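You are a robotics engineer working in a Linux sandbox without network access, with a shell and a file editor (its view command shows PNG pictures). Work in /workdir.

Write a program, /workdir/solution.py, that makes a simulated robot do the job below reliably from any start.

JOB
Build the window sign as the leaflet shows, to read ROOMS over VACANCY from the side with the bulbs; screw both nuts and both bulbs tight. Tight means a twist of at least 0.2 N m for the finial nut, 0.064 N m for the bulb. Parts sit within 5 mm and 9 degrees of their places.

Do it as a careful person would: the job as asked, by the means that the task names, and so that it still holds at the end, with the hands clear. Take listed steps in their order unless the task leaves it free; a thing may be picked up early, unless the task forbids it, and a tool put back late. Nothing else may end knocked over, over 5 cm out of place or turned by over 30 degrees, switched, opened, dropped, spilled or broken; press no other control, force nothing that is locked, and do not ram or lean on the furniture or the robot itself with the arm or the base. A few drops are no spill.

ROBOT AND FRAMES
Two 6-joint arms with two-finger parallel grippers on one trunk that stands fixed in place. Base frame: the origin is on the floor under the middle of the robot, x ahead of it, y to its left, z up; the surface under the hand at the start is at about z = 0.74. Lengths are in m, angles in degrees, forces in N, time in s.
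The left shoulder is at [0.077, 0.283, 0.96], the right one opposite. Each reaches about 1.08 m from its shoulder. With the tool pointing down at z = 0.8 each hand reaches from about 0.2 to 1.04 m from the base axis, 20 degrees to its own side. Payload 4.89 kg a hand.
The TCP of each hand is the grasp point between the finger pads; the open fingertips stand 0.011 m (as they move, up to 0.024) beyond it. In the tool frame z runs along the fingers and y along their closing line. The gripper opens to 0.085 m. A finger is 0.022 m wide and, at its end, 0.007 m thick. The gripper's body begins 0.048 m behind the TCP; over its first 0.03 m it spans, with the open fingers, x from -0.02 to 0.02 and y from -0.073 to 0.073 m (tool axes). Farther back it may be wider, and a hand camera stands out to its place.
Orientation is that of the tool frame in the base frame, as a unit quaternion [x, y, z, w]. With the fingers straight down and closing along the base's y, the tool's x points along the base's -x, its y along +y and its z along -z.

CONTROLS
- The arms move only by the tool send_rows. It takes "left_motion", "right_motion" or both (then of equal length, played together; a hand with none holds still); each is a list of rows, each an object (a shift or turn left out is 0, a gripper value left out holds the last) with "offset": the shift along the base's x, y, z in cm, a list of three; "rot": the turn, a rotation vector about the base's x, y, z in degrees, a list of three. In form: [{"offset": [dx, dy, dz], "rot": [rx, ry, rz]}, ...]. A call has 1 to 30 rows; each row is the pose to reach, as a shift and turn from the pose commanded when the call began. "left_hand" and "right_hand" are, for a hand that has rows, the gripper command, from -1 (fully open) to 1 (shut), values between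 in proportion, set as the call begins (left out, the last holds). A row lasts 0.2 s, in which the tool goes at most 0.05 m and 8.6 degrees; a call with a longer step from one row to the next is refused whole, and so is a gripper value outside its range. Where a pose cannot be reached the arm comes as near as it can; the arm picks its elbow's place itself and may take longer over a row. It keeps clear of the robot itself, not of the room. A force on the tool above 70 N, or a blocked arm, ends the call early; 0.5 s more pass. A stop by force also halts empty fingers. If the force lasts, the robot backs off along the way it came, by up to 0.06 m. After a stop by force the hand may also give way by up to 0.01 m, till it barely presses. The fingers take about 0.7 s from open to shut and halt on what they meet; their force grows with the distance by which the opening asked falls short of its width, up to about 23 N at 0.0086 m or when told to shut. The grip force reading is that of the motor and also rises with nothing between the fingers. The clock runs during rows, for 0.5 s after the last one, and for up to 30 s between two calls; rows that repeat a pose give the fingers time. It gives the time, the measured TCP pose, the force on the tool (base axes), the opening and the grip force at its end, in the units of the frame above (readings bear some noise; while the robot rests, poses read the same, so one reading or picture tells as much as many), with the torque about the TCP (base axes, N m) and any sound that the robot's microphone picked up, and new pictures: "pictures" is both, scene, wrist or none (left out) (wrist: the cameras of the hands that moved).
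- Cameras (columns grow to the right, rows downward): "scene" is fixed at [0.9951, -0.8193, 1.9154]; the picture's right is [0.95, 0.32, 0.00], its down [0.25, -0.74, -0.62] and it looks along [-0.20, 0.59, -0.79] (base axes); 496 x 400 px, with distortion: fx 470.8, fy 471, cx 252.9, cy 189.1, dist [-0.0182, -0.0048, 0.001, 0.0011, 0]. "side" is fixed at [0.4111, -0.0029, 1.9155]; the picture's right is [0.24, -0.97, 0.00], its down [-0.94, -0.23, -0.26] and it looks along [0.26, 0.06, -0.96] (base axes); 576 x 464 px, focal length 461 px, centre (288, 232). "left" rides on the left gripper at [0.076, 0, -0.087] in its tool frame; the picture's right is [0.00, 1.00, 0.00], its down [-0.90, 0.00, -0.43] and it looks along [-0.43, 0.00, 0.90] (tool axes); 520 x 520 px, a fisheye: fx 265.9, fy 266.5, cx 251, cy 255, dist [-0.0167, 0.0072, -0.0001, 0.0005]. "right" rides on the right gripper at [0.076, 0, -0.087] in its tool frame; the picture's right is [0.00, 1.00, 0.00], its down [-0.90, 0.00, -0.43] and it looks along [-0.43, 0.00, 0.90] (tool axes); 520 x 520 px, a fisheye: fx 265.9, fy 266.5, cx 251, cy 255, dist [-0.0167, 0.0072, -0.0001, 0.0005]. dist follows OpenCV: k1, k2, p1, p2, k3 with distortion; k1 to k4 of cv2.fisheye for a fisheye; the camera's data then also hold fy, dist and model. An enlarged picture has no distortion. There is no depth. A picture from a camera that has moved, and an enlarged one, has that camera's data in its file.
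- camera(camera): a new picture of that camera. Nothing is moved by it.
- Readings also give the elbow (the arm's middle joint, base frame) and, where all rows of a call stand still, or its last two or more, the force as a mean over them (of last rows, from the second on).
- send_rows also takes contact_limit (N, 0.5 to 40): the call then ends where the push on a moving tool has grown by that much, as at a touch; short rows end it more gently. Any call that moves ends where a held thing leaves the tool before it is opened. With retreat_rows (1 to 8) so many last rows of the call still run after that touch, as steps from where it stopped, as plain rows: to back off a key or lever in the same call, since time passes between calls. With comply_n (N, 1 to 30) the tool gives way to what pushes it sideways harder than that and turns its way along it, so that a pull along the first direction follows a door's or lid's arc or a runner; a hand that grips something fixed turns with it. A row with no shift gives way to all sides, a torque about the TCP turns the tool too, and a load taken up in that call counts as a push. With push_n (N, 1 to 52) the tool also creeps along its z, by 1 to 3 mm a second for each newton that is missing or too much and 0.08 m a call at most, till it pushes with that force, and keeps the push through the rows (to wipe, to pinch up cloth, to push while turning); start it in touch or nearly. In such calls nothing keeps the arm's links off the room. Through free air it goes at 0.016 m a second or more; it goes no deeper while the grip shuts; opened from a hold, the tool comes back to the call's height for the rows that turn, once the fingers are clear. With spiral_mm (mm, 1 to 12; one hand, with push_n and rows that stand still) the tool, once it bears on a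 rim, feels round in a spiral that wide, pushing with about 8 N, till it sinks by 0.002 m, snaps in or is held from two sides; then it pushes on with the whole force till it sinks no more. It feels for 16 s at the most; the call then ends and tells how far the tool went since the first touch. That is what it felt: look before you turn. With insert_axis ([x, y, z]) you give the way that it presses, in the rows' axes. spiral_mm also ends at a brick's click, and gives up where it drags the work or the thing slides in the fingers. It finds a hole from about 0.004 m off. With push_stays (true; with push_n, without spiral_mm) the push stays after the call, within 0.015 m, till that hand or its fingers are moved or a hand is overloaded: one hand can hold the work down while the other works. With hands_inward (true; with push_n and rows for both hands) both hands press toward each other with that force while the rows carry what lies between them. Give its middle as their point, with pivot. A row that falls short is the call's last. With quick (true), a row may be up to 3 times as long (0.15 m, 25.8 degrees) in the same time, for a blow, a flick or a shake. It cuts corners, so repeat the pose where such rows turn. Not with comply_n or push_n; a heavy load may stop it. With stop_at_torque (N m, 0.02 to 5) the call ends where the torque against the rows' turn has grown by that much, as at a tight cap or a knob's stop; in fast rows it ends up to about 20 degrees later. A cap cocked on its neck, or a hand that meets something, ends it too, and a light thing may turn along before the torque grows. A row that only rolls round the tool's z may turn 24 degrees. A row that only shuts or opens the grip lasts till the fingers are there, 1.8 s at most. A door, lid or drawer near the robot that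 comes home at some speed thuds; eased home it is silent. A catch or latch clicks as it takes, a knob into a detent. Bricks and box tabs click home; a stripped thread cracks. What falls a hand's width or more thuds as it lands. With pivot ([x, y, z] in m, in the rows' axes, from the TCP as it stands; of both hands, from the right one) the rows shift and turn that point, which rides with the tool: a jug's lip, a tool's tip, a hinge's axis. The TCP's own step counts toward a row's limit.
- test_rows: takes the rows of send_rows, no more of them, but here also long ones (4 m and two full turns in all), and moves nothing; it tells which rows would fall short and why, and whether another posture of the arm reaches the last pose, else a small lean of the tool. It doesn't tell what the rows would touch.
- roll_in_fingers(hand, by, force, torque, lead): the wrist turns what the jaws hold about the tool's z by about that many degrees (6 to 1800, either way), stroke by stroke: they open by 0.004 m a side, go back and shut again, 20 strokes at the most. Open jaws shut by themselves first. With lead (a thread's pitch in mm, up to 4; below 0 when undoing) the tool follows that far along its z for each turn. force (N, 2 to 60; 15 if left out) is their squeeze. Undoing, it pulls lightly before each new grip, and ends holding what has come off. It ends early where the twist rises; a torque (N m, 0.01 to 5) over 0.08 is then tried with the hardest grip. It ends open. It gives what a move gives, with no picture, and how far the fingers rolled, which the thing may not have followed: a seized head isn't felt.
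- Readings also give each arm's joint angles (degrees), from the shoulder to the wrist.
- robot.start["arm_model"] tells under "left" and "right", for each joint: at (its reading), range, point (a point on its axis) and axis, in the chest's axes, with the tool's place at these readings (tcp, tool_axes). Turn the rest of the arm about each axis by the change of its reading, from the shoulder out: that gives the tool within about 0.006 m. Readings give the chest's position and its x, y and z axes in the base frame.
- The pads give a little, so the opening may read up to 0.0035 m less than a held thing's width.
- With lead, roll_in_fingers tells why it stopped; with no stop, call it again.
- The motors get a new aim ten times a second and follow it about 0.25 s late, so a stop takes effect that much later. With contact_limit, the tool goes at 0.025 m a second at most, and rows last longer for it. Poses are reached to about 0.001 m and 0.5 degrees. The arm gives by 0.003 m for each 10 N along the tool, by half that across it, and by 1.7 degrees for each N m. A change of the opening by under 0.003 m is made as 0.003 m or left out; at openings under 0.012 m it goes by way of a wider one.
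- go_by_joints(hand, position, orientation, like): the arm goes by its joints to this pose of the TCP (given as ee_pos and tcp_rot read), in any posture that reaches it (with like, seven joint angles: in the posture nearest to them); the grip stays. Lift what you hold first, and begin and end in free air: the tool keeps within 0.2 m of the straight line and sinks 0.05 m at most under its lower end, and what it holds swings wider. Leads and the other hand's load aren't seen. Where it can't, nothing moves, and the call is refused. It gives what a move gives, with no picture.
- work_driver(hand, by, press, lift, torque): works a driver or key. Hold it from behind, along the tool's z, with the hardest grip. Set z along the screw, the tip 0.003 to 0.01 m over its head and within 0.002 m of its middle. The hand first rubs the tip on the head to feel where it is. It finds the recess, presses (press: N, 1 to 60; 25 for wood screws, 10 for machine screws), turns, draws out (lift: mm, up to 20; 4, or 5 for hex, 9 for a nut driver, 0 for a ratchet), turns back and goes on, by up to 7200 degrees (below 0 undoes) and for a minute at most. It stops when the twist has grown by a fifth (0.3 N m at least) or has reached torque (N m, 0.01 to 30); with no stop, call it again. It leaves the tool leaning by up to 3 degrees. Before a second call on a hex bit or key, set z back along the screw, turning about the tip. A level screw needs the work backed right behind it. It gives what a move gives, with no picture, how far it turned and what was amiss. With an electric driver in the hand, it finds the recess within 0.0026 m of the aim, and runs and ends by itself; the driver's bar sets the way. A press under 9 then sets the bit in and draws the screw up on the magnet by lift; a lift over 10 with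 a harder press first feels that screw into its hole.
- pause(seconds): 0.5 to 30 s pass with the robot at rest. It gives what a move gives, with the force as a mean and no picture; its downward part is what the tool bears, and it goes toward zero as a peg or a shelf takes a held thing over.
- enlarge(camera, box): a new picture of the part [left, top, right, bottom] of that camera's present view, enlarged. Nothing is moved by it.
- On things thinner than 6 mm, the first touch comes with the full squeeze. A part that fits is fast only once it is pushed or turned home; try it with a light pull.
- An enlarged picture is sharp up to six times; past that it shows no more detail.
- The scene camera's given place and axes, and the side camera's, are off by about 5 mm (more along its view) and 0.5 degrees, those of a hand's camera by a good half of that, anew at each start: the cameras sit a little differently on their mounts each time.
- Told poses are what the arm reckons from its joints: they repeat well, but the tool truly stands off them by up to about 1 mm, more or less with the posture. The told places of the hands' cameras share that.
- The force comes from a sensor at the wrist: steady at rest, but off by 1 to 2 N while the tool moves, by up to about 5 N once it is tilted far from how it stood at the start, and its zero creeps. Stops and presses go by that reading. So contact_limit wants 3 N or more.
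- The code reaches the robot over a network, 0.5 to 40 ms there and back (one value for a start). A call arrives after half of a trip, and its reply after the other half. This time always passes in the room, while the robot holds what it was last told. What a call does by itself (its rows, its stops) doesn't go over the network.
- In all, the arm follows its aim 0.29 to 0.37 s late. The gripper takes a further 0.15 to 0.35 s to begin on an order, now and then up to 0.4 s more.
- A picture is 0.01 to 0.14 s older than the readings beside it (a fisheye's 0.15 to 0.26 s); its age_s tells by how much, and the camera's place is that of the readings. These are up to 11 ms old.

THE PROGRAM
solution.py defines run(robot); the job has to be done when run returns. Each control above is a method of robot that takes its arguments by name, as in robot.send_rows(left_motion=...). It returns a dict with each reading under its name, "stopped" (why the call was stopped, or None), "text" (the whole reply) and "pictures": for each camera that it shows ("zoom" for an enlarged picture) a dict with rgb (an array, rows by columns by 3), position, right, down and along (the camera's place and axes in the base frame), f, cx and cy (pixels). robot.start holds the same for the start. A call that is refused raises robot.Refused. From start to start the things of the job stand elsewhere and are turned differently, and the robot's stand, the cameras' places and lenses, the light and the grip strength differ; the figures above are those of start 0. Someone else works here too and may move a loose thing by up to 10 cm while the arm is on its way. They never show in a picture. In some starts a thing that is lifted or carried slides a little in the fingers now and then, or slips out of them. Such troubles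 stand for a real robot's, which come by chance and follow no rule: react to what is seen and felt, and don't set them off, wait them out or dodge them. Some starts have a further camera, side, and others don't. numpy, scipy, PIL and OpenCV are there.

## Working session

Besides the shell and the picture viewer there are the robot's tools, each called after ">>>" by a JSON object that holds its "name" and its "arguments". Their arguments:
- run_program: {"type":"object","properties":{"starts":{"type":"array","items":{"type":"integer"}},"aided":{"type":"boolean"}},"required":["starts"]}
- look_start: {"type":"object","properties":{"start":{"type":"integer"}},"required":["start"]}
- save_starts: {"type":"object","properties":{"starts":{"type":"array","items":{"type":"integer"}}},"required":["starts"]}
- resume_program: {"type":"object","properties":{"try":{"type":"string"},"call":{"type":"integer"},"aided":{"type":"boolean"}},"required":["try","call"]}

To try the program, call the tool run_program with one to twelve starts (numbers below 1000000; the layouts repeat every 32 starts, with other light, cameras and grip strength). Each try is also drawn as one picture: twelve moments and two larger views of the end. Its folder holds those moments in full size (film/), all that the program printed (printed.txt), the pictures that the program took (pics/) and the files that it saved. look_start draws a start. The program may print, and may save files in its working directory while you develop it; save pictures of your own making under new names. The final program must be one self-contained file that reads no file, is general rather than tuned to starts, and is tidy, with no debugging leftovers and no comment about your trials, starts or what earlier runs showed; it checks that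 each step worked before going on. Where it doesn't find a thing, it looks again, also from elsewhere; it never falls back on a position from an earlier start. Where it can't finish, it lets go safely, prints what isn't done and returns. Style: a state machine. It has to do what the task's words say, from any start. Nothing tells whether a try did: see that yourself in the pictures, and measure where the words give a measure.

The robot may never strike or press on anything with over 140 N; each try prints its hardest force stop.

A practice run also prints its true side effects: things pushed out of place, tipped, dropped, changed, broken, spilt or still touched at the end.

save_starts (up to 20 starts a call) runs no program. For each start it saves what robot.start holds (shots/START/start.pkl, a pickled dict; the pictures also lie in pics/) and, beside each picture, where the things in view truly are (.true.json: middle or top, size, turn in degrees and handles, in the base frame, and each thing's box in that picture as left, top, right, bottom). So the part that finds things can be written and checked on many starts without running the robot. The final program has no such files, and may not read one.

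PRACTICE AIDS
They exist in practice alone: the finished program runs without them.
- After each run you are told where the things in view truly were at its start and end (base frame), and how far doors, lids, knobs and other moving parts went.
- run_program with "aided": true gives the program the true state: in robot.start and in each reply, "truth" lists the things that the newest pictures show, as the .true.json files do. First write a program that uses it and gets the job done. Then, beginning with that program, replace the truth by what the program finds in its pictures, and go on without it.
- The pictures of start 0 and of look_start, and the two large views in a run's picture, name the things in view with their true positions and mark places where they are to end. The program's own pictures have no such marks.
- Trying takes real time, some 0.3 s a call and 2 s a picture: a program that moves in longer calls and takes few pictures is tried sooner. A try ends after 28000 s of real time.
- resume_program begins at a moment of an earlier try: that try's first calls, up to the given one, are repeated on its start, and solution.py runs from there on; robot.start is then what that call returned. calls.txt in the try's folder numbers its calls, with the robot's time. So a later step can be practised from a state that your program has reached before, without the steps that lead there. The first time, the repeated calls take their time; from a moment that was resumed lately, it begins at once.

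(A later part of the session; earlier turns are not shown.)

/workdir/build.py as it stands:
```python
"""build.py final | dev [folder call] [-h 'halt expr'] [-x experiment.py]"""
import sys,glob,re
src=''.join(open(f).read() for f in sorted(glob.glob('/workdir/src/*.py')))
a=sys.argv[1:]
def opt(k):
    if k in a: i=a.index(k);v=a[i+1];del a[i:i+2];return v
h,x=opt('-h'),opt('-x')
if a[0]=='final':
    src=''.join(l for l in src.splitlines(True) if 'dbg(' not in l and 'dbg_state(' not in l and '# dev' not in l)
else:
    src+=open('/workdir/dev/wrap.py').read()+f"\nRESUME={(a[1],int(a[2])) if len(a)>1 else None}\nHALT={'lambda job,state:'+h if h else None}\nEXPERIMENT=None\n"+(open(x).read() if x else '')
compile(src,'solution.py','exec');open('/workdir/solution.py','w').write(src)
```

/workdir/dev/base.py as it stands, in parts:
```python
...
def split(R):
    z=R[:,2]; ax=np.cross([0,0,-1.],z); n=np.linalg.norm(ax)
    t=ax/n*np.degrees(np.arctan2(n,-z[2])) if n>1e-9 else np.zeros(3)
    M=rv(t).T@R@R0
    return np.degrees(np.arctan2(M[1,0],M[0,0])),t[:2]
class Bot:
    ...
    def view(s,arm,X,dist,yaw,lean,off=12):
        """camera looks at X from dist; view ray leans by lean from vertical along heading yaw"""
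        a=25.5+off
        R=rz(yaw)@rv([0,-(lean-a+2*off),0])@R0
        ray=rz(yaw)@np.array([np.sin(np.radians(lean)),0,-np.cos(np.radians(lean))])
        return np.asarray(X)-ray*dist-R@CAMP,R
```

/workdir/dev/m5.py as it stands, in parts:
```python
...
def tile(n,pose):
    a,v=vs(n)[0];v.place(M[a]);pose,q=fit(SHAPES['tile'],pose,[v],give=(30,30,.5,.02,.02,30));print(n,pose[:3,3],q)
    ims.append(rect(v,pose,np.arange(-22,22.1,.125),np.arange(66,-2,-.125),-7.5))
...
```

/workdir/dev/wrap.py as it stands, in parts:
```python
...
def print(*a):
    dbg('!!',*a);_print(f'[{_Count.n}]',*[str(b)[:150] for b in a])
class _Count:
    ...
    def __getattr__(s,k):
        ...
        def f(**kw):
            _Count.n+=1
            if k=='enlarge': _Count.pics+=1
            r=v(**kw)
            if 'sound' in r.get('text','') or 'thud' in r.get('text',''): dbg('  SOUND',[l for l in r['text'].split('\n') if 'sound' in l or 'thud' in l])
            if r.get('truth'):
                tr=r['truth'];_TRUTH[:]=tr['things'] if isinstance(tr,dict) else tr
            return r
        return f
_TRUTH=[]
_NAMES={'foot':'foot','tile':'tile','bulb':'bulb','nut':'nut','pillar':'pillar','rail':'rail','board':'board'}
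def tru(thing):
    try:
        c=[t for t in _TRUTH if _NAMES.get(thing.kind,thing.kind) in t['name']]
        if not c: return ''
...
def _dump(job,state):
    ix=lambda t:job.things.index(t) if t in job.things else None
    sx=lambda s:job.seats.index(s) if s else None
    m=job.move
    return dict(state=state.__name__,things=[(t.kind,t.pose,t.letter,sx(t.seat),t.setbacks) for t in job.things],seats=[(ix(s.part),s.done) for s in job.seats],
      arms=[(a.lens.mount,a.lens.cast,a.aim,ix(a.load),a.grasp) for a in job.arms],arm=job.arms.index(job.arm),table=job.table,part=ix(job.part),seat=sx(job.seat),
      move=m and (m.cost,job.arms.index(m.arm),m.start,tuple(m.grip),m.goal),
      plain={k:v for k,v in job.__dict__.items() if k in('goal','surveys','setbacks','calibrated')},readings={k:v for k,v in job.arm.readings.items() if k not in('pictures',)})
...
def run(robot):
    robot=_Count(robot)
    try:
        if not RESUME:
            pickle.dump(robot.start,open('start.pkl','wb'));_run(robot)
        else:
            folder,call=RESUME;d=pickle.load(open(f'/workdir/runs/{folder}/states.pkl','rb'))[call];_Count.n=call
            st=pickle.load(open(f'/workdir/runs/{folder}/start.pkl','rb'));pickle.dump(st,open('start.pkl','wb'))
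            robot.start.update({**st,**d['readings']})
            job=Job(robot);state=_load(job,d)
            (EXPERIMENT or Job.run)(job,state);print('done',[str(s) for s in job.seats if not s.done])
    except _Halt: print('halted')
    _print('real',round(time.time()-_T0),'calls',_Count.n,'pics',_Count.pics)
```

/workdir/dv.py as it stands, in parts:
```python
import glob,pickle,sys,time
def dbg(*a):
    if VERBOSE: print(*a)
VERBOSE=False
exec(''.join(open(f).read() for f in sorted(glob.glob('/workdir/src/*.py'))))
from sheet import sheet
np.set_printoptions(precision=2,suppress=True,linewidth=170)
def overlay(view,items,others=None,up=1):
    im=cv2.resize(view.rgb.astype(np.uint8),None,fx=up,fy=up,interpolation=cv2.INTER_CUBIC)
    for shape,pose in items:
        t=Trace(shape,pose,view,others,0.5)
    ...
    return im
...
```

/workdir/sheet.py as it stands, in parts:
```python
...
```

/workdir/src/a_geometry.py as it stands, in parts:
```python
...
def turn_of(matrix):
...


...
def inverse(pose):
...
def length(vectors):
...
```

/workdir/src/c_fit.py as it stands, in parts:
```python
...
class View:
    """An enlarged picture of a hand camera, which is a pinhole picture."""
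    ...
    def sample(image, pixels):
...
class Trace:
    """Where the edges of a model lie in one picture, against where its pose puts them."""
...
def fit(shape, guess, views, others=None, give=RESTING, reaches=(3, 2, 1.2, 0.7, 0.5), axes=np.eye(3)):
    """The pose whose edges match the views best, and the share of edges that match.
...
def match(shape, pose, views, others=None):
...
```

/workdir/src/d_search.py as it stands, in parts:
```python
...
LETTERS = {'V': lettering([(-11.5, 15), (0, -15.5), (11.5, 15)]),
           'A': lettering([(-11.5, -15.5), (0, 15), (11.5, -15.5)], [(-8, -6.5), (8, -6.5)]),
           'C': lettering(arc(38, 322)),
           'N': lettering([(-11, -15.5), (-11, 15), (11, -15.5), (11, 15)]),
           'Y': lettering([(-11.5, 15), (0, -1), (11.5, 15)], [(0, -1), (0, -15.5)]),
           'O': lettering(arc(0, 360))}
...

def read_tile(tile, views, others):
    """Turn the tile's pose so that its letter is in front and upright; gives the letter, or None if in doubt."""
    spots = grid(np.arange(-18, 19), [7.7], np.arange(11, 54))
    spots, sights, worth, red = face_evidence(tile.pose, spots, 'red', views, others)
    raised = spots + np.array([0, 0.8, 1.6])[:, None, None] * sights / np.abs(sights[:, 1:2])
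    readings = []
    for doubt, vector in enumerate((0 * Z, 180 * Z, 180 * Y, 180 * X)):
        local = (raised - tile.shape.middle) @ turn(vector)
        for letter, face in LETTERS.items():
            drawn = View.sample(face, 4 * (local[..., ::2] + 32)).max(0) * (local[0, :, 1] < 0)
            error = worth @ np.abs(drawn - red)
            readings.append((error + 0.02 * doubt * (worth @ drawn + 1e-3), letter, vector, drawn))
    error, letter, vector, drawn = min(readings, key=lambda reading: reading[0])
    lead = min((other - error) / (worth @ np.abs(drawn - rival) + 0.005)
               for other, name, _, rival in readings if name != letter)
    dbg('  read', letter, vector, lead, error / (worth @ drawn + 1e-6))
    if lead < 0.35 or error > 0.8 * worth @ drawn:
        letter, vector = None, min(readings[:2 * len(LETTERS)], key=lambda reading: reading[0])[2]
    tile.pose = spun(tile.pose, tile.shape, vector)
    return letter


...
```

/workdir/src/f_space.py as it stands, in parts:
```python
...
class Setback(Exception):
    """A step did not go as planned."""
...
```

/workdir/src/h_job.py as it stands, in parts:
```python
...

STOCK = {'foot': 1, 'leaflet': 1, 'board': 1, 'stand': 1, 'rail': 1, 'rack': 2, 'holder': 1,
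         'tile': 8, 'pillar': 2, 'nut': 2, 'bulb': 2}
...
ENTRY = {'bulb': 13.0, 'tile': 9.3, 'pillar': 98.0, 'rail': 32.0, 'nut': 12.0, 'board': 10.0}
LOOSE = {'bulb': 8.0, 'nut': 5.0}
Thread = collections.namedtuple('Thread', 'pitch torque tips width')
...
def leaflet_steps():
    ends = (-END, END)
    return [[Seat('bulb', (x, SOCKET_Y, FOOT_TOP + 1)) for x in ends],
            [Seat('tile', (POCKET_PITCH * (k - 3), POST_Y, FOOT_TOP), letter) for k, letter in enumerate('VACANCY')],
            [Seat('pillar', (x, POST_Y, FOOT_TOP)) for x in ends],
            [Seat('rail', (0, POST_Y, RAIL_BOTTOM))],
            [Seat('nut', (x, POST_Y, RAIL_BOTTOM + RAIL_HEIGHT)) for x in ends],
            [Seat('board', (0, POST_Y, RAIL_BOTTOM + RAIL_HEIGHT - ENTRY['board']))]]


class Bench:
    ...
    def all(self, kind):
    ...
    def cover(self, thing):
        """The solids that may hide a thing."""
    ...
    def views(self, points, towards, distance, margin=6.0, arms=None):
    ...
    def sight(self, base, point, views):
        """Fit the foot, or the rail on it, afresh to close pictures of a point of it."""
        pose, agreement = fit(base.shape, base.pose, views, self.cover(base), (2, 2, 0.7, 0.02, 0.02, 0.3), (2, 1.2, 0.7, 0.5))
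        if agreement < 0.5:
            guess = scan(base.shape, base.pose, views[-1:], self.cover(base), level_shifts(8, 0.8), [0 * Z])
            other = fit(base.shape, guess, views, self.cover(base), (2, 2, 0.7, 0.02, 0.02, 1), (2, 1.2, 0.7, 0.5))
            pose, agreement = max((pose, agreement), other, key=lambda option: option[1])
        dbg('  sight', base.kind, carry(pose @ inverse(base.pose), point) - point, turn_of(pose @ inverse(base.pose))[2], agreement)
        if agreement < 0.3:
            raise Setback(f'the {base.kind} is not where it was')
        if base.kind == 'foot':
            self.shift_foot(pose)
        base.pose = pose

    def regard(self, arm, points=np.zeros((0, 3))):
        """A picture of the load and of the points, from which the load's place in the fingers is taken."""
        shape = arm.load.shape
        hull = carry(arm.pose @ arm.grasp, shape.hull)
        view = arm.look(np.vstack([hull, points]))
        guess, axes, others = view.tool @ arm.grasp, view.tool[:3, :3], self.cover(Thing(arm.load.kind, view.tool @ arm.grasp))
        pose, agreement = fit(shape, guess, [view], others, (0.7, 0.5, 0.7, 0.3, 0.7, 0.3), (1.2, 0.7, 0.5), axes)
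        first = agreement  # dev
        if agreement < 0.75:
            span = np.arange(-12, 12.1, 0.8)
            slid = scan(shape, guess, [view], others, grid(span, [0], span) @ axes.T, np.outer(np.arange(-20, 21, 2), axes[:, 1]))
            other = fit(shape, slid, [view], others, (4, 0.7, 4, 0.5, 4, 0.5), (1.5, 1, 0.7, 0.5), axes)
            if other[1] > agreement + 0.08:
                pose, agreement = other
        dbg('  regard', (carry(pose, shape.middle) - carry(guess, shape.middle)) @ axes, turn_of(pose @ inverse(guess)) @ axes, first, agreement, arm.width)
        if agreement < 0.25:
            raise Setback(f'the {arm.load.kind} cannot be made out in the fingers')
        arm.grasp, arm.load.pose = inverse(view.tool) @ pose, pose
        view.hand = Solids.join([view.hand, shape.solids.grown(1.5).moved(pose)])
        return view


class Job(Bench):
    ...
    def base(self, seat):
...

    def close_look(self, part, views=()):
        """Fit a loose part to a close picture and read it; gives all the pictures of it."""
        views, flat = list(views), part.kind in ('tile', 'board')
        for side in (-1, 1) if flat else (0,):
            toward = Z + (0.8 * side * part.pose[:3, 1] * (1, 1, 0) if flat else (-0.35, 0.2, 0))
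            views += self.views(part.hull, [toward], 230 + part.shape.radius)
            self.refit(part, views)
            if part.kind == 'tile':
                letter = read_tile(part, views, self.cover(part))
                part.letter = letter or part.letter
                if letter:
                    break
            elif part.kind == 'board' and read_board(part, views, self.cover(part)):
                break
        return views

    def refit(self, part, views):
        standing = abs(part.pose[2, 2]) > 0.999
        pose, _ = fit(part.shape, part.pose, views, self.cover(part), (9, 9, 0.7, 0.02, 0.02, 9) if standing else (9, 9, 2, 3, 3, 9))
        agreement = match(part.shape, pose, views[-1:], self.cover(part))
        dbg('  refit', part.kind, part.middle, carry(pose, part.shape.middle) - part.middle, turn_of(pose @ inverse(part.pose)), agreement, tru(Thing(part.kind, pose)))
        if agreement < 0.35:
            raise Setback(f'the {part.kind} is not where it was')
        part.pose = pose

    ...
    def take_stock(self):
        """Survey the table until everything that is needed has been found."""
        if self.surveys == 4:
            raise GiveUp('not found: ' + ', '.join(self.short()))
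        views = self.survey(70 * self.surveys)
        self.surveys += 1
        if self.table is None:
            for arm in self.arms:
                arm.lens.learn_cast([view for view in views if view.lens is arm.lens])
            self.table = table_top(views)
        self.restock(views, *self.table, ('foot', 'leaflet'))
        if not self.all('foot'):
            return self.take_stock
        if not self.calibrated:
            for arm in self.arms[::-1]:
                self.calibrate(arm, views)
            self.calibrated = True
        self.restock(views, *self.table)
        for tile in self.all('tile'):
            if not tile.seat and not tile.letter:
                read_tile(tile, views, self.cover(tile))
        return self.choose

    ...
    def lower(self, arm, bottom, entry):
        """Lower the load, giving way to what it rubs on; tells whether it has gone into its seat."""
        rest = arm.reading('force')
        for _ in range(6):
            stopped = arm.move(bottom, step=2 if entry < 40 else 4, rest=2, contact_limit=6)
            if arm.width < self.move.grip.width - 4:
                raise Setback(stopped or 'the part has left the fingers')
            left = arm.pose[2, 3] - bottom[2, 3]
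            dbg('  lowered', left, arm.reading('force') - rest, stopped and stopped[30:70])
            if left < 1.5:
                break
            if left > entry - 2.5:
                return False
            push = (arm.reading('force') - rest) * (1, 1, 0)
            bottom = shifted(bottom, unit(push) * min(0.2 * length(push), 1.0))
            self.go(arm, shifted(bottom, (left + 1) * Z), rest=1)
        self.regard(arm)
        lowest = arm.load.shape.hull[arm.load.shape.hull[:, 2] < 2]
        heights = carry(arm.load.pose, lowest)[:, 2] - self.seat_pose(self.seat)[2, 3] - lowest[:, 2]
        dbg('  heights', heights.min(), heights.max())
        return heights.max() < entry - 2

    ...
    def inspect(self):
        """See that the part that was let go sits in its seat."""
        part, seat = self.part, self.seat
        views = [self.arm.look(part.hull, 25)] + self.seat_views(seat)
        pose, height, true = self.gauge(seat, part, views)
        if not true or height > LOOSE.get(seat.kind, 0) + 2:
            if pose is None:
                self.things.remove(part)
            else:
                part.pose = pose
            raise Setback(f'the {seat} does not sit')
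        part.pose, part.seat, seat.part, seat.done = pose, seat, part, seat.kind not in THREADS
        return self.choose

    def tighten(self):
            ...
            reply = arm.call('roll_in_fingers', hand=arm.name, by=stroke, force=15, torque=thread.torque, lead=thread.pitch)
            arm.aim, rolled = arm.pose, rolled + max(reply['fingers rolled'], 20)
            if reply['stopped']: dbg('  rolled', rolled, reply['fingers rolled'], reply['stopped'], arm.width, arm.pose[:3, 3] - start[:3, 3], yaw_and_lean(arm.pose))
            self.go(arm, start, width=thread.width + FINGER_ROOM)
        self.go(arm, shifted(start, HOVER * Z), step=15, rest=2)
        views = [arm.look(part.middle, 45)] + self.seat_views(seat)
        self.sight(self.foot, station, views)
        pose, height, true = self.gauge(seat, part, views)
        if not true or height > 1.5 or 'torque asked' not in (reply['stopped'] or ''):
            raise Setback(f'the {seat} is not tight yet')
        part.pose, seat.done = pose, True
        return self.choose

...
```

View /tmp/a.png

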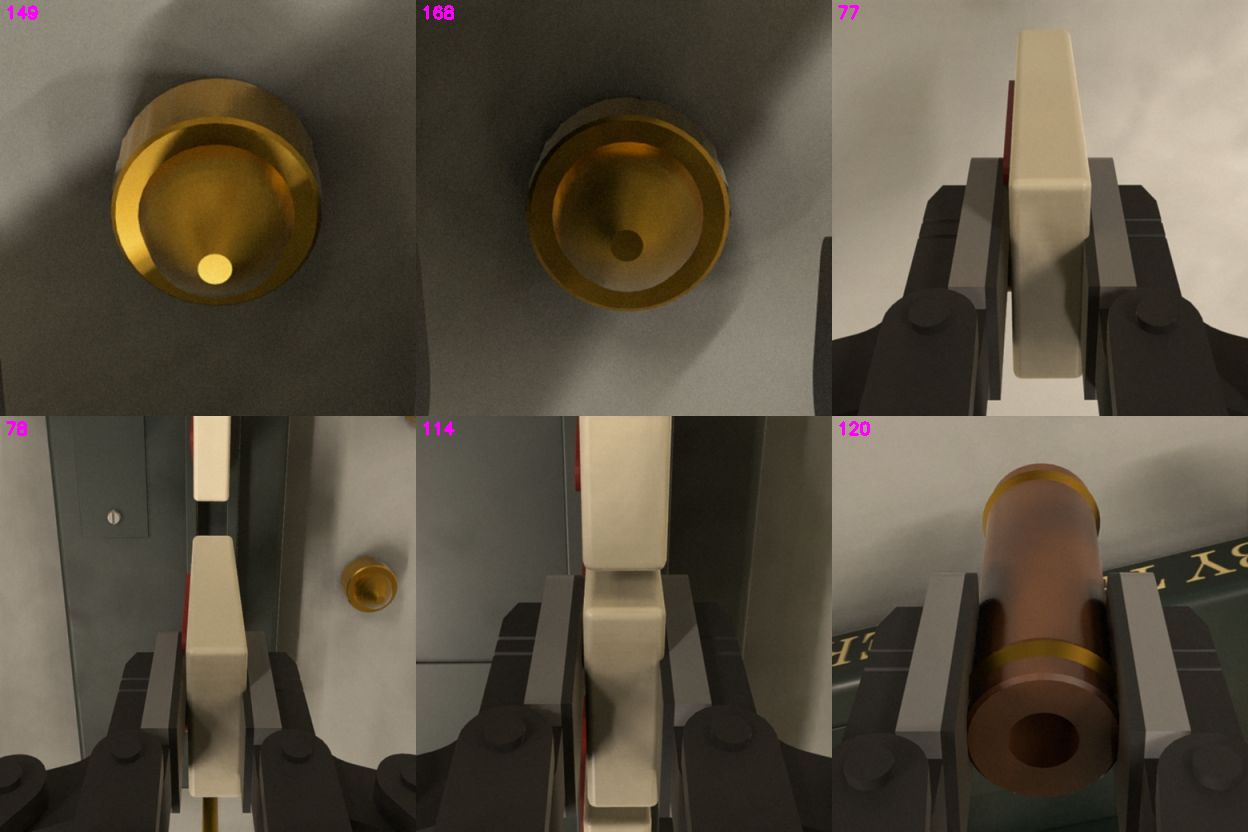

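```bash
cd /workdir && df -h /workdir | tail -1 && du -sh runs runs/018* && python - <<'E'
import re
def sub(f,a,b,n=1):
    s=open(f).read();assert s.count(a)>=1,(f,a);open(f,'w').write(s.replace(a,b) if n==0 else s.replace(a,b,n))
J='src/h_job.py'
sub(J,"LOOSE = {'bulb': 8.0, 'nut': 5.0}","LOOSE = {'bulb': 8.0, 'nut': 7.3}")
sub(J,"""        standing = abs(part.pose[2, 2]) > 0.999
        pose, _ = fit(part.shape, part.pose, views, self.cover(part), (9, 9, 0.7, 0.02, 0.02, 9) if standing else (9, 9, 2, 3, 3, 9))
        agreement = match(part.shape, pose, views[-1:], self.cover(part))
""","""        \"\"\"Fit a loose part to all its pictures, and then to the newest alone.\"\"\"
        others, standing = self.cover(part), abs(part.pose[2, 2]) > 0.999
        pose, _ = fit(part.shape, part.pose, views, others, (9, 9, 0.5, 0.02, 0.02, 9) if standing else (9, 9, 2, 3, 3, 9))
        pose, agreement = fit(part.shape, pose, views[-1:], others, (2, 2, 0.2, 0.02, 0.02, 1), (2, 1.2, 0.7, 0.5))
        dbg_view('refit', views[-1], part.shape, pose, others)  # dev
""")
sub(J,"(0.7, 0.5, 0.7, 0.3, 0.7, 0.3), (1.2, 0.7, 0.5), axes)","(1, 0.7, 1, 0.3, 0.7, 0.3), (2.2, 1.5, 1, 0.7, 0.5), axes)")
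sub(J,"""        if agreement < 0.25:
            raise Setback(f'the {arm.load""","""        dbg_view('regard', view, shape, pose, others)  # dev
        if agreement < 0.25:
            raise Setback(f'the {arm.load""")
sub(J,"""        if agreement < 0.3:
            raise Setback(f'the {base""","""        dbg_view('sight', views[-1], base.shape, pose, self.cover(base))  # dev
        if agreement < 0.3:
            raise Setback(f'the {base""")
sub(J,"""        if agreement < 0.35:
            return None, np.inf""","""        dbg_view('gauge', views[-1], part.shape, pose, self.cover(part))  # dev
        if agreement < 0.35:
            return None, np.inf""")
sub(J,"height > LOOSE.get(seat.kind, 0) + 2:","height > LOOSE.get(seat.kind, 0) + 3:")
sub(J,"height > 1.5 or","height > 3 or")
sub(J,"letter = read_tile(part, views, self.cover(part))","letter = read_tile(part, views, self.cover(part), self.letters_left(part))")
sub(J,"read_tile(tile, views, self.cover(tile))","read_tile(tile, views, self.cover(tile), LETTERS)")
sub(J,"""    def close_look(self""","""    def letters_left(self, tile):
        \"\"\"The letters that a tile can bear, given those that were read on the others.\"\"\"
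        read = collections.Counter(other.letter for other in self.all('tile') if other is not tile)
        return set(collections.Counter(WORD) - read) | {SPARE_LETTER, tile.letter or SPARE_LETTER}

    def close_look(self""")
sub(J,"enumerate('VACANCY')","enumerate(WORD)")
sub(J,"STOCK = {","WORD, SPARE_LETTER = 'VACANCY', 'O'\nSTOCK = {")
sub(J,"dbg('  lowered', left,","dbg('  lowered', left, (arm.pose[:3, 3] - bottom[:3, 3])[:2], turn_of(arm.pose @ inverse(bottom)),")
D='src/d_search.py'
sub(D,"def read_tile(tile, views, others):","def read_tile(tile, views, others, letters):")
sub(D,"""        for letter, face in LETTERS.items():
            drawn = View.sample(face,""","""        for letter in sorted(letters):
            drawn = View.sample(LETTERS[letter],""")
sub(D,"""    lead = min((other - error) / (worth @ np.abs(drawn - rival) + 0.005)
               for other, name, _, rival in readings if name != letter)""","""    lead = min([(other - error) / (worth @ np.abs(drawn - rival) + 0.005)
                for other, name, _, rival in readings if name != letter], default=1.0)""")
sub(D,"readings[:2 * len(LETTERS)]","readings[:2 * len(letters)]")
W='dev/wrap.py'
sub(W,"""tr['things'] if isinstance(tr,dict) else tr
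""","""tr['things'] if isinstance(tr,dict) else tr
                for t in _TRUTH:
                    c=1000*np.array(t['centre']);old=_SEEN.setdefault(t['name'],[])
                    if not any(length(c-o)<4 for o in old):
                        if _Count.n>60 and min(length(c-1000*np.array(_LAST.get(h+'_ee_pos',(0,0,0)))) for h in('left','right'))>75: dbg('  TRUE',_Count.n,t['name'],c,t['yaw'],t['tilt'])
                        old.append(c)
            _LAST.update({k:v for k,v in r.items() if k.endswith('ee_pos')})
""")
sub(W,"_TRUTH=[]","""_TRUTH=[];_SEEN={};_LAST={}
def dbg_view(tag,view,shape,pose,others):
    im=view.rgb.astype(np.uint8).copy();t=Trace(shape,pose,view,others,0.5)
    for p,o,f in zip(t.pixels,t.offset,t.found):
        q=np.round(p).astype(int);im[q[1]:q[1]+2,q[0]:q[0]+2]=(0,255,0) if abs(o)<t.slack and f>.3 else (255,0,255)
    cv2.imwrite(f'ov{_Count.pics:04d}{tag}.jpg',im[:,:,::-1],[1,80])""")
sub(W,"_Count.n=call\n","_Count.n=call;_Count.pics=d.get('pics',0);open('offset.txt','w').write(str(_Count.pics))\n")
sub(W,"return dict(state=state.__name__,","return dict(state=state.__name__,pics=_Count.pics,")
E
echo "def dbg_view(*a): pass" >> dv.py
cat > sm.py <<'E'
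# sm.py RUN... : anomalies of a run's log
import sys,glob,re
def nums(s): return [float(x) for x in re.findall(r'-?\d+\.?\d*',s)]
for r in sys.argv[1:]:
  for run in sorted(glob.glob(f'/workdir/runs/{r}*')):
    try: L=open(run+'/log.txt').read().splitlines()
    except Exception: print(run,'no log');continue
    print('==',run.split('/')[-1],[l for l in L if l[0]=='@'][-1]);st='';shown=None;pecks=0;out=[]
    for l in L:
        if l[0]=='@':
            if pecks>1: print('  ',st,'pecks',pecks)
            st=l;pecks=0;continue
        w=l.split();k=w[0];n=nums(l);bad=False
        if k in('!!','SOUND','TRUE','short','shift','slid','note'): bad=True
        elif k=='gone': bad='gone ()' not in l
        elif k=='peck': pecks+=1
        elif k=='regard': bad=max(map(abs,n[:3]))>2.2 or max(map(abs,n[3:6]))>2 or n[7]<0.65
        elif k=='refit': bad=max(map(abs,n[3:6]))>3 or n[9]<0.6
        elif k=='sight': bad=max(map(abs,n[:3]))>3 or n[4]<0.5
        elif k=='gauge': bad=n[-1]<0.55
        elif k=='mount': bad=n[-1]<0.75
        elif k=='plan': bad=w[2]=='None'
        elif k=='rolled': bad=not(950<n[0]<1200 or 1900<n[0]<2350)
        if bad: print('  ',st if st!=shown else '     "','|',l.strip()[:150]);shown=st
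E
python sm.py 018; python build.py dev -h "job.setbacks>5"
```

```text
/dev/vda        252G  2.1G   80G   3% /
591M	runs
== 018_start32 @711 p194 t1598 r691 recover nut 
   @269 p75 t718 r277 pick tile N | regard [4.63 0.39 -5.07] [-0.15 -5.04 0.08] 0.50 0.71 13.70
   @277 p77 t729 r281 insert tile N | regard [-2.96 0.5 3.29] [0.54 4.17 -0.07] 0.75 0.96 13.70
   @355 p103 t859 r336 plan tile  | plan left None 13.01 pick (47.50,[-0 0 0]) place [632 -15 740] (0.00,[0 -0 0]) [0 0 36]
   @438 p129 t990 r401 insert pillar  pecks 4
   @511 p148 t1100 r455 pick nut  | refit nut [872.28 -74.27 754.26] [0.45 -0.47 -1.37] [0 0 0.03] 0.33 T[-0.3 1.3 -1.1] 146/0
        " | !! pick: the nut is not where it was
   @615 p167 t1444 r623 pick nut  | refit nut [872.93 -75.78 754.38] [0.04 0.01 -0.08] [-0 0 0] 0.31 T[-0 0.2 0.3] 146/0
        " | !! pick: the nut is not where it was
   @662 p179 t1529 r658 inspect nut  | !! inspect: the left nut does not sit
   @708 p192 t1595 r688 inspect nut  | !! inspect: the left nut does not sit
   @711 p194 t1598 r691 recover nut  | !! halted
```

>>> {"name": "run_program", "arguments": {"starts": [33,34,35,36], "aided": true}}

```text
start 33: the program ran to its end; ended at 1845 s after 709 calls; force stops 0; side effects: none; picture: runs/019_start33/film.png
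truly, at the start (base frame, m): sign foot middle [0.735, 0.077, 0.803], turned -89.0 degrees; letter v tile middle [0.858, 0.446, 0.772], turned 94.0 degrees; letter a tile middle [0.912, 0.205, 0.772], turned -165.0 degrees; letter c tile middle [0.763, 0.54, 0.772], turned -171.0 degrees; letter a tile middle [0.686, 0.373, 0.772], turned -175.0 degrees; letter n tile middle [0.555, 0.302, 0.772], turned -110.0 degrees; letter c tile middle [0.506, 0.093, 0.772], turned -66.0 degrees; letter y tile middle [0.913, 0.481, 0.772], turned -78.0 degrees; top rail middle [0.603, 0.013, 0.75], turned -80.0 degrees; rooms board middle [0.885, -0.224, 0.786], turned -116.0 degrees; pillar middle [0.533, -0.344, 0.773], turned -147.0 degrees; pillar middle [0.702, -0.229, 0.773], turned -152.0 degrees; finial nut middle [0.537, -0.22, 0.754], turned 28.0 degrees; bulb middle [0.86, -0.412, 0.752], turned 91.0 degrees; finial nut middle [0.58, -0.295, 0.754], turned -173.0 degrees; bulb middle [0.789, -0.313, 0.752], turned 41.0 degrees
truly, at the end (base frame, m): sign foot middle [0.734, 0.077, 0.803], turned -89.0 degrees; letter v tile middle [0.751, 0.211, 0.8], turned -89.0 degrees; letter a tile middle [0.753, 0.078, 0.8], turned -89.0 degrees; letter c tile middle [0.753, 0.122, 0.8], turned -89.0 degrees; letter a tile middle [0.752, 0.167, 0.8], turned -89.0 degrees; letter n tile middle [0.754, 0.033, 0.8], turned -89.0 degrees; letter c tile middle [0.755, -0.013, 0.8], turned -89.0 degrees; letter y tile middle [0.757, -0.058, 0.8], turned -89.0 degrees; top rail middle [0.754, 0.078, 0.844], turned -89.0 degrees; rooms board middle [0.754, 0.078, 0.883], turned -89.0 degrees; pillar middle [0.759, -0.105, 0.801], turned -76.0 degrees; pillar middle [0.751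, 0.259, 0.801], turned -158.0 degrees; finial nut middle [0.75, 0.259, 0.868], turned -34.0 degrees; bulb middle [0.698, 0.258, 0.794], turned -170.0 degrees; finial nut middle [0.758, -0.105, 0.868], turned -157.0 degrees; bulb middle [0.706, -0.106, 0.794], turned -152.0 degrees
[469] inspect: the rail does not sit
[709] The sign is built.
real 817 calls 709 pics 183

start 34: the program ran to its end; ended at 1315 s after 671 calls; force stops 0; side effects: sign rail is still touched; picture: runs/019_start34/film.png
truly, at the start (base frame, m): sign foot middle [0.66, -0.083, 0.803], turned 88.0 degrees; letter v tile middle [0.662, 0.315, 0.772], turned -166.0 degrees; letter a tile middle [0.766, 0.026, 0.772], turned 108.0 degrees; letter c tile middle [0.835, 0.299, 0.772], turned -176.0 degrees; letter a tile middle [0.87, 0.013, 0.772], turned 160.0 degrees; letter n tile middle [0.498, 0.331, 0.772], turned 7.0 degrees; letter c tile middle [0.499, 0.265, 0.772], turned -70.0 degrees; letter y tile middle [0.778, 0.159, 0.772], turned -1.0 degrees; top rail middle [0.541, -0.051, 0.75], turned -92.0 degrees; rooms board middle [0.814, -0.398, 0.786], turned -97.0 degrees; pillar middle [0.482, -0.26, 0.773], turned 117.0 degrees; pillar middle [0.598, -0.326, 0.773], turned -147.0 degrees; finial nut middle [0.478, -0.069, 0.754], turned 41.0 degrees; bulb middle [0.479, -0.425, 0.752], turned -136.0 degrees; finial nut middle [0.885, -0.127, 0.754], turned 71.0 degrees; bulb middle [0.54, -0.364, 0.752], turned 8.0 degrees
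truly, at the end (base frame, m): sign foot middle [0.66, -0.082, 0.803], turned 88.0 degrees; letter v tile middle [0.636, -0.216, 0.8], turned 88.0 degrees; letter a tile middle [0.637, -0.171, 0.8], turned 88.0 degrees; letter c tile middle [0.644, 0.009, 0.8], turned 88.0 degrees; letter a tile middle [0.64, -0.081, 0.8], turned 88.0 degrees; letter n tile middle [0.642, -0.037, 0.8], turned 88.0 degrees; letter c tile middle [0.639, -0.127, 0.8], turned 88.0 degrees; letter y tile middle [0.645, 0.053, 0.8], turned 88.0 degrees; top rail middle [0.399, 0.561, 1.086], turned 0.0 degrees; rooms board middle [0.814, -0.398, 0.786], turned -97.0 degrees; pillar middle [0.634, -0.264, 0.801], turned -133.0 degrees; pillar middle [0.647, 0.1, 0.801], turned -51.0 degrees; finial nut middle [0.478, -0.069, 0.754], turned 41.0 degrees; bulb middle [0.685, -0.265, 0.794], turned -67.0 degrees; finial nut middle [0.885, -0.127, 0.754], turned 71.0 degrees; bulb middle [0.698, 0.098, 0.794], turned 84.0 degrees
[552] insert: the rail does not go into its seat
[659] insert: the rail does not go into its seat
[671] Stopping: there is nowhere to put the rail
[671] The left hand stays where it is: there is nowhere to put the rail
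[671] Not done: rail, left nut, right nut, board
real 584 calls 671 pics 168

start 35: the program ran to its end; ended at 1549 s after 781 calls; force stops 0; side effects: none; picture: runs/019_start35/film.png
truly, at the start (base frame, m): sign foot middle [0.793, -0.078, 0.803], turned -94.0 degrees; letter v tile middle [0.842, 0.404, 0.772], turned 125.0 degrees; letter a tile middle [0.69, 0.193, 0.772], turned -9.0 degrees; letter c tile middle [0.683, 0.24, 0.772], turned 157.0 degrees; letter a tile middle [0.963, 0.069, 0.772], turned -135.0 degrees; letter n tile middle [0.86, 0.317, 0.772], turned -90.0 degrees; letter c tile middle [0.899, 0.106, 0.772], turned 112.0 degrees; letter y tile middle [0.699, 0.354, 0.772], turned 164.0 degrees; top rail middle [0.541, -0.17, 0.75], turned 90.0 degrees; rooms board middle [0.822, -0.421, 0.786], turned -96.0 degrees; pillar middle [0.904, -0.369, 0.773], turned 158.0 degrees; pillar middle [0.609, -0.392, 0.773], turned -25.0 degrees; finial nut middle [0.659, -0.146, 0.754], turned -66.0 degrees; bulb middle [0.625, -0.212, 0.752], turned 106.0 degrees; finial nut middle [0.667, -0.01, 0.754], turned -58.0 degrees; bulb middle [0.716, -0.384, 0.752], turned -175.0 degrees
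truly, at the end (base frame, m): sign foot middle [0.792, -0.078, 0.803], turned -94.0 degrees; letter v tile middle [0.822, 0.054, 0.8], turned -95.0 degrees; letter a tile middle [0.819, 0.01, 0.8], turned -94.0 degrees; letter c tile middle [0.815, -0.035, 0.8], turned -95.0 degrees; letter a tile middle [0.812, -0.079, 0.8], turned -94.0 degrees; letter n tile middle [0.808, -0.122, 0.802], turned -94.0 degrees; letter c tile middle [0.805, -0.167, 0.804], turned -94.0 degrees; letter y tile middle [0.8, -0.215, 0.8], turned -94.0 degrees; top rail middle [0.812, -0.08, 0.855], turned 86.0 degrees; rooms board middle [0.822, -0.421, 0.786], turned -96.0 degrees; pillar middle [0.827, 0.102, 0.801], turned 99.0 degrees; pillar middle [0.798, -0.261, 0.801], turned -88.0 degrees; finial nut middle [0.659, -0.146, 0.754], turned -66.0 degrees; bulb middle [0.746, -0.257, 0.794], turned 124.0 degrees; finial nut middle [0.667, -0.01, 0.754], turned -58.0 degrees; bulb middle [0.774, 0.106, 0.794], turned -70.0 degrees
[549] inspect: the rail does not sit
[595] inspect: the rail does not sit
[641] inspect: the rail does not sit
[687] inspect: the rail does not sit
[733] inspect: the rail does not sit
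[781] inspect: the rail does not sit
[781] halted
real 691 calls 781 pics 215

start 36: the program ran to its end; ended at 920 s after 387 calls; force stops 0; side effects: none; picture: runs/019_start36/film.png
truly, at the start (base frame, m): sign foot middle [0.771, 0.01, 0.803], turned -90.0 degrees; letter v tile middle [0.878, 0.211, 0.772], turned 12.0 degrees; letter a tile middle [0.53, 0.308, 0.772], turned 162.0 degrees; letter c tile middle [0.671, 0.134, 0.772], turned 18.0 degrees; letter a tile middle [0.706, 0.524, 0.772], turned -18.0 degrees; letter n tile middle [0.627, 0.555, 0.772], turned -26.0 degrees; letter c tile middle [0.908, 0.442, 0.772], turned 163.0 degrees; letter y tile middle [0.603, 0.156, 0.772], turned -179.0 degrees; top rail middle [0.533, 0.049, 0.75], turned -87.0 degrees; rooms board middle [0.869, -0.347, 0.786], turned -104.0 degrees; pillar middle [0.524, -0.422, 0.773], turned 174.0 degrees; pillar middle [0.569, -0.252, 0.773], turned 135.0 degrees; finial nut middle [0.63, -0.301, 0.754], turned -46.0 degrees; bulb middle [0.712, -0.563, 0.752], turned 50.0 degrees; finial nut middle [0.578, -0.314, 0.754], turned 104.0 degrees; bulb middle [0.774, -0.287, 0.752], turned 148.0 degrees
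truly, at the end (base frame, m): sign foot middle [0.77, 0.01, 0.803], turned -91.0 degrees; letter v tile middle [0.791, 0.146, 0.8], turned -91.0 degrees; letter a tile middle [0.79, 0.101, 0.8], turned -91.0 degrees; letter c tile middle [0.788, -0.08, 0.8], turned -91.0 degrees; letter a tile middle [0.789, 0.01, 0.8], turned -91.0 degrees; letter n tile middle [0.789, -0.035, 0.8], turned -91.0 degrees; letter c tile middle [0.79, 0.056, 0.8], turned -91.0 degrees; letter y tile middle [0.788, -0.125, 0.8], turned -91.0 degrees; top rail middle [0.533, 0.049, 0.75], turned -87.0 degrees; rooms board middle [0.869, -0.347, 0.786], turned -104.0 degrees; pillar middle [0.524, -0.422, 0.773], turned 174.0 degrees; pillar middle [0.569, -0.252, 0.773], turned 135.0 degrees; finial nut middle [0.63, -0.301, 0.754], turned -46.0 degrees; bulb middle [0.736, -0.171, 0.794], turned 126.0 degrees; finial nut middle [0.578, -0.314, 0.754], turned 104.0 degrees; bulb middle [0.74, 0.193, 0.794], turned 177.0 degrees
[382] examine: the hand fell short
[383] recover: the hand fell short
[384] recover: the hand fell short
[385] recover: the hand fell short
[386] recover: the hand fell short
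[387] recover: the hand fell short
[387] halted
real 384 calls 387 pics 109
```

```bash
cd /workdir && python sm.py 019_start33 019_start36 | cut -c1-210
```

```text
== 019_start33 @708 p183 t1840 r816 check_sign board 
   @80 p27 t220 r131 insert bulb  | TRUE 81 bulb [720 -145 882] -149.00 24
        " | regard [2.28 0.02 2.08] [0 0.17 -0.01] 0.09 0.70 24.30
        " | TRUE 84 bulb [707 -105 812] -157.00 0
   @141 p39 t430 r200 insert bulb  | TRUE 142 bulb [745 66 909] 161.00 42
        " | TRUE 143 bulb [697 258 885] -172.00 1
        " | TRUE 145 bulb [699 258 812] -172.00 1
   @205 p51 t650 r270 insert tile C | TRUE 206 letter c tile [756 -13 888] -89.00 0
        " | TRUE 208 letter c tile [756 -13 814] -89.00 0
   @232 p60 t692 r287 insert tile N | TRUE 233 letter n tile [754 33 889] -89.00 0
        " | TRUE 235 letter n tile [754 34 814] -89.00 0
   @258 p69 t734 r303 insert tile A | TRUE 259 letter a tile [751 167 886] -89.00 0
        " | TRUE 261 letter a tile [751 168 807] -89.00 1
        " | regard [0.61 -0.07 5.41] [0.18 0.03 0] 0.68 0.97 13.50
   @283 p78 t773 r319 insert tile C | TRUE 284 letter c tile [752 123 888] -89.00 0
        " | TRUE 286 letter c tile [752 124 814] -89.00 0
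   @309 p87 t813 r335 insert tile V | TRUE 310 letter v tile [778 273 922] -41.00 0
        " | TRUE 311 letter v tile [751 212 888] -89.00 0
        " | TRUE 313 letter v tile [750 213 814] -89.00 0
   @336 p96 t859 r354 insert tile A | TRUE 337 letter a tile [753 79 889] -89.00 0
        " | TRUE 339 letter a tile [753 79 814] -89.00 0
   @363 p105 t902 r372 insert tile Y | TRUE 364 letter y tile [756 -57 889] -89.00 0
        " | TRUE 366 letter y tile [756 -57 814] -89.00 0
   @390 p114 t951 r397 insert pillar  | TRUE 391 pillar [758 -104 978] -76.00 0
        " | TRUE 393 pillar [758 -105 904] -76.00 0
        " | TRUE 396 pillar [759 -105 824] -76.00 0
   @418 p123 t1002 r423 insert pillar  | TRUE 419 pillar [750 260 977] -158.00 0
        " | TRUE 421 pillar [750 261 903] -158.00 0
        " | TRUE 424 pillar [751 259 823] -158.00 0
   @444 p132 t1044 r445 insert rail  | TRUE 445 top rail [754 77 955] -89.00 0
        " | TRUE 447 top rail [754 77 881] -89.00 0
   @465 p135 t1071 r459 inspect rail  | !! inspect: the rail does not sit
   @539 p154 t1195 r514 insert nut  | TRUE 540 finial nut [750 259 958] -14.00 0
        " | TRUE 542 finial nut [750 258 884] -14.00 0
   @613 p166 t1497 r656 insert nut  | TRUE 614 finial nut [759 -104 959] -143.00 0
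        " | TRUE 616 finial nut [759 -104 884] -143.00 0
   @626 p171 t1513 r665 tighten nut  | sight foot [0.32 0.07 0.05] 0.02 0.46
   @693 p178 t1819 r805 insert board  | TRUE 694 rooms board [755 78 972] -89.00 1
        " | TRUE 696 rooms board [755 78 899] -89.00 1
   @708 p183 t1840 r816 check_sign board  | !! The sign is built.
== 019_start36 @387 p109 t920 r384 recover pillar 
   @72 p26 t189 r122 insert bulb  | TRUE 73 bulb [734 -254 882] 106.00 31
        " | TRUE 76 bulb [737 -172 811] 123.00 0
   @134 p38 t398 r191 insert bulb  | TRUE 135 bulb [745 103 911] 167.00 23
        " | TRUE 136 bulb [739 193 886] 175.00 1
        " | TRUE 138 bulb [740 192 812] 175.00 1
   @198 p50 t619 r262 insert tile A | TRUE 199 letter a tile [789 100 888] -91.00 0
        " | TRUE 201 letter a tile [790 100 814] -91.00 0
   @225 p59 t661 r278 insert tile Y | TRUE 226 letter y tile [788 -124 884] -90.00 0
        " | TRUE 228 letter y tile [788 -124 810] -90.00 1
   @262 p68 t715 r301 insert tile N | TRUE 263 letter n tile [788 -34 889] -91.00 0
        " | TRUE 266 letter n tile [788 -34 814] -91.00 0
   @288 p77 t755 r317 insert tile C | TRUE 289 letter c tile [787 -79 888] -91.00 0
        " | TRUE 291 letter c tile [788 -80 814] -91.00 0
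   @313 p86 t795 r333 insert tile A | TRUE 314 letter a tile [788 11 888] -91.00 0
        " | TRUE 316 letter a tile [788 11 813] -91.00 0
   @340 p95 t842 r351 insert tile V | TRUE 341 letter v tile [790 145 890] -91.00 0
        " | TRUE 343 letter v tile [790 146 814] -91.00 0
   @367 p104 t889 r371 insert tile C | TRUE 368 letter c tile [789 54 888] -91.00 0
        " | TRUE 370 letter c tile [788 55 813] -91.00 0
   @380 p109 t908 r380 examine pillar  | !! examine: the hand fell short
   @382 p109 t914 r382 recover pillar  | !! recover: the hand fell short
   @383 p109 t916 r383 recover pillar  | !! recover: the hand fell short
   @384 p109 t916 r383 recover pillar  | !! recover: the hand fell short
   @385 p109 t918 r383 recover pillar  | !! recover: the hand fell short
   @386 p109 t918 r384 recover pillar  | !! recover: the hand fell short
   @387 p109 t920 r384 recover pillar  | !! halted
```

```bash
cd /workdir && sed -i "s/if _Count.n>60 and min/if _Count.n>60 and c[2]<790 and min/" dev/wrap.py && sed -i "s/        w=l.split();k=w\[0\];n=nums(l);bad=False/        w=l.split();k=w[0];n=nums(l);bad=False\n        if k=='TRUE' and n[3]>790: continue/" sm.py && python sm.py 019_start34 019_start35 | cut -c1-200 | head -50; grep -v TRUE runs/019_start33/log.txt | sed -n '/@444/,/@539/p' | cut -c1-150 | head -50
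```

```text
== 019_start34 @669 p168 t1309 r581 deliver rail 
   @310 p87 t795 r328 insert tile Y | regard [-0.25 0.22 9.26] [-0.83 -6.4 -0.25] 0.61 0.92 13.50
   @446 p132 t1017 r435 insert rail  | sight foot [8.06 -0.03 0] 0.07 0.86
        " | sight foot [-9.1 5.64 -0.24] -0.01 0.87
        " | !! insert: the rail does not go into its seat
   @446 p132 t1017 r435 insert rail  pecks 10
   @587 p153 t1204 r525 insert rail  | !! insert: the rail does not go into its seat
   @587 p153 t1204 r525 insert rail  pecks 10
   @669 p168 t1309 r581 deliver rail  | !! Stopping: there is nowhere to put the rail
        " | !! The left hand stays where it is: there is nowhere to put the rail
        " | !! Not done: rail, left nut, right nut, board
== 019_start35 @781 p215 t1549 r691 recover rail 
   @335 p95 t856 r354 plan tile  | plan left None 44.48 pick (22.03,[-0 -0 0]) place [857 435 740] (-0.00,[0 -0 0]) [0 0 34]
   @366 p103 t905 r373 insert tile C | regard [-5.41 0.5 7.28] [0.11 -3.58 0.09] 0.63 0.94 13.70
   @388 p106 t938 r391 inspect tile C | gauge tile C [0.19 -0.16 -3.48] [1.55 -0.98 0.42] 0.36
   @397 p110 t955 r397 plan tile A | plan left None 71.60 pick (134.63,[-21.35 -21.07 0]) place [857 435 740] (-60.00,[25.98 15 -0]) [0 4 27.07]
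   @546 p148 t1192 r510 inspect rail  | !! inspect: the rail does not sit
   @592 p161 t1262 r545 inspect rail  | !! inspect: the rail does not sit
   @638 p174 t1332 r580 inspect rail  | !! inspect: the rail does not sit
   @684 p187 t1402 r615 inspect rail  | !! inspect: the rail does not sit
   @730 p200 t1473 r650 inspect rail  | !! inspect: the rail does not sit
   @778 p213 t1545 r688 inspect rail  | !! inspect: the rail does not sit
   @781 p215 t1549 r691 recover rail  | !! halted
@444 p132 t1044 r445 deliver rail 
@444 p132 t1044 r445 insert rail 
  regard [-0.11 -0.02 -0.1] [-0.01 0.16 0.01] 0.98 0.98 32.10
  sight foot [0 0 -0] 0.01 0.86
  regard [0.02 -0 0.04] [0 -0.09 -0] 0.98 0.98 32.10
  sight foot [-0.04 -0.02 0.01] 0.01 0.92
  peck (0,0) [-0.1 -1.17 -36.43]
  lowered 18.94 [0.14 0.65] [0.13 -0 -0.04] [-0.4 -0.3 2.3]  the force on the tool changed by as muc
  lowered 18.94 [0.02 0.61] [0.13 -0.17 -0.04] [-0.3 0.6 2.2] the force on the tool changed by as much
  lowered 18.94 [-0.02 0.59] [0.05 0.08 0.04] [-2.2 3.8 2.4] the force on the tool changed by as much
  lowered 18.94 [0.22 -0.27] [0.05 -0.25 0.04] [0 0.5 2.3] the force on the tool changed by as much
  lowered 18.94 [-0.08 -0.17] [-0.11 0.07 -0.04] [0.6 -0.5 2.6] the force on the tool changed by as much
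  lowered 18.94 [-0.2 -0.07] [-0.03 -0.01 -0.04] [0.8 -0.4 2.8] the force on the tool changed by as much
  regard [-0.04 -0.04 -0.17] [0.01 0.14 0.05] 0.98 0.98 32.10
  heights 19.06 19.94
@465 p135 t1071 r459 inspect rail 
  gauge rail [0.29 -0.81 19.93] [-0.55 0.02 0.1] 0.99
!! inspect: the rail does not sit
@469 p137 t1078 r463 recover rail 
  gone ()
@479 p141 t1101 r473 choose rail 
@479 p141 t1101 r473 examine rail 
  refit rail [753.34 77.03 862.88] [-0.08 -0.49 -0.03] [-0 -0 0.02] 0.98 T[-0.7 0.5 -1.2] -89/0
@484 p143 t1110 r477 plan rail 
  plan right rail 3.36 pick (91.31,[0.01 0.56 -0]) place [754.14 77.34 832.95] (91.19,[-0 0.01 0]) [0 0 2]
@484 p143 t1110 r477 pick rail 
  refit rail [753.25 76.54 862.85] [0.43 -0.37 -0.34] [0 -0 0.16] 0.99 T[-0.3 0.2 -1.5] -89/0
  shut 32.10 [-0.14 -0.07 -0.11] [2.3 0.1 0.4] 40.60
  regard [0.32 0.04 -0.17] [0.01 0.16 -0.17] 0.97 0.97 32.10
@494 p145 t1128 r483 deliver rail 
@494 p145 t1128 r483 insert rail 
  regard [0.02 0.03 0.19] [0 0.23 -0.04] 0.97 0.97 32.10
  sight foot [-0.1 0.02 0] 0.06 0.86
  regard [0.01 0.02 -0.11] [0.01 -0.05 0.01] 0.97 0.97 32.10
  sight foot [-0.03 0.03 -0] 0.08 0.92
  peck (0,0) [0.09 -0.34 -38.24]
  lowered 9.35 [-0.2 -0.15] [-0.8 0.21 -0.07] [-0.1 0.6 2.3] : the force on the tool changed by as mu
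  lowered 9.55 [-0.18 -0.37] [0.18 0.06 -0.07] [0.4 0.5 2.4]  the force on the tool changed by as muc
  lowered 0.75 [0.54 -0.27] [1.15 0.07 0.09] [-0.8 -3.9 2.3] None
  regard [-0.12 -0.09 -0.71] [0 0.68 -0.07] 0.87 0.87 32.10
  heights -0.04 4.06
@522 p148 t1165 r500 inspect rail 
  gauge rail [-0.47 0.49 0.31] [-0.51 -0.08 0.06] 0.96
@525 p150 t1169 r503 choose rail 
@525 p150 t1169 r503 examine nut 
  refit nut [536.61 -220.3 754.31] [0.13 0.41 0.15] [0 0 0.02] 0.92 T[-0.3 0.1 0.5] 28/0
@529 p152 t1176 r507 plan nut 
  plan left left nut 7.83 pick (-39.10,[0 0 -0]) place [749.79 259.34 860.24] (-85.33,[-0 0.01 0]) [0 0 3]
@529 p152 t1176 r508 pick nut 
  refit nut [536.74 -219.89 754.46] [-0.31 0.58 0.1] [-0 0 0.02] 0.96 T[-0.6 0.7 0.6] 28/0
```

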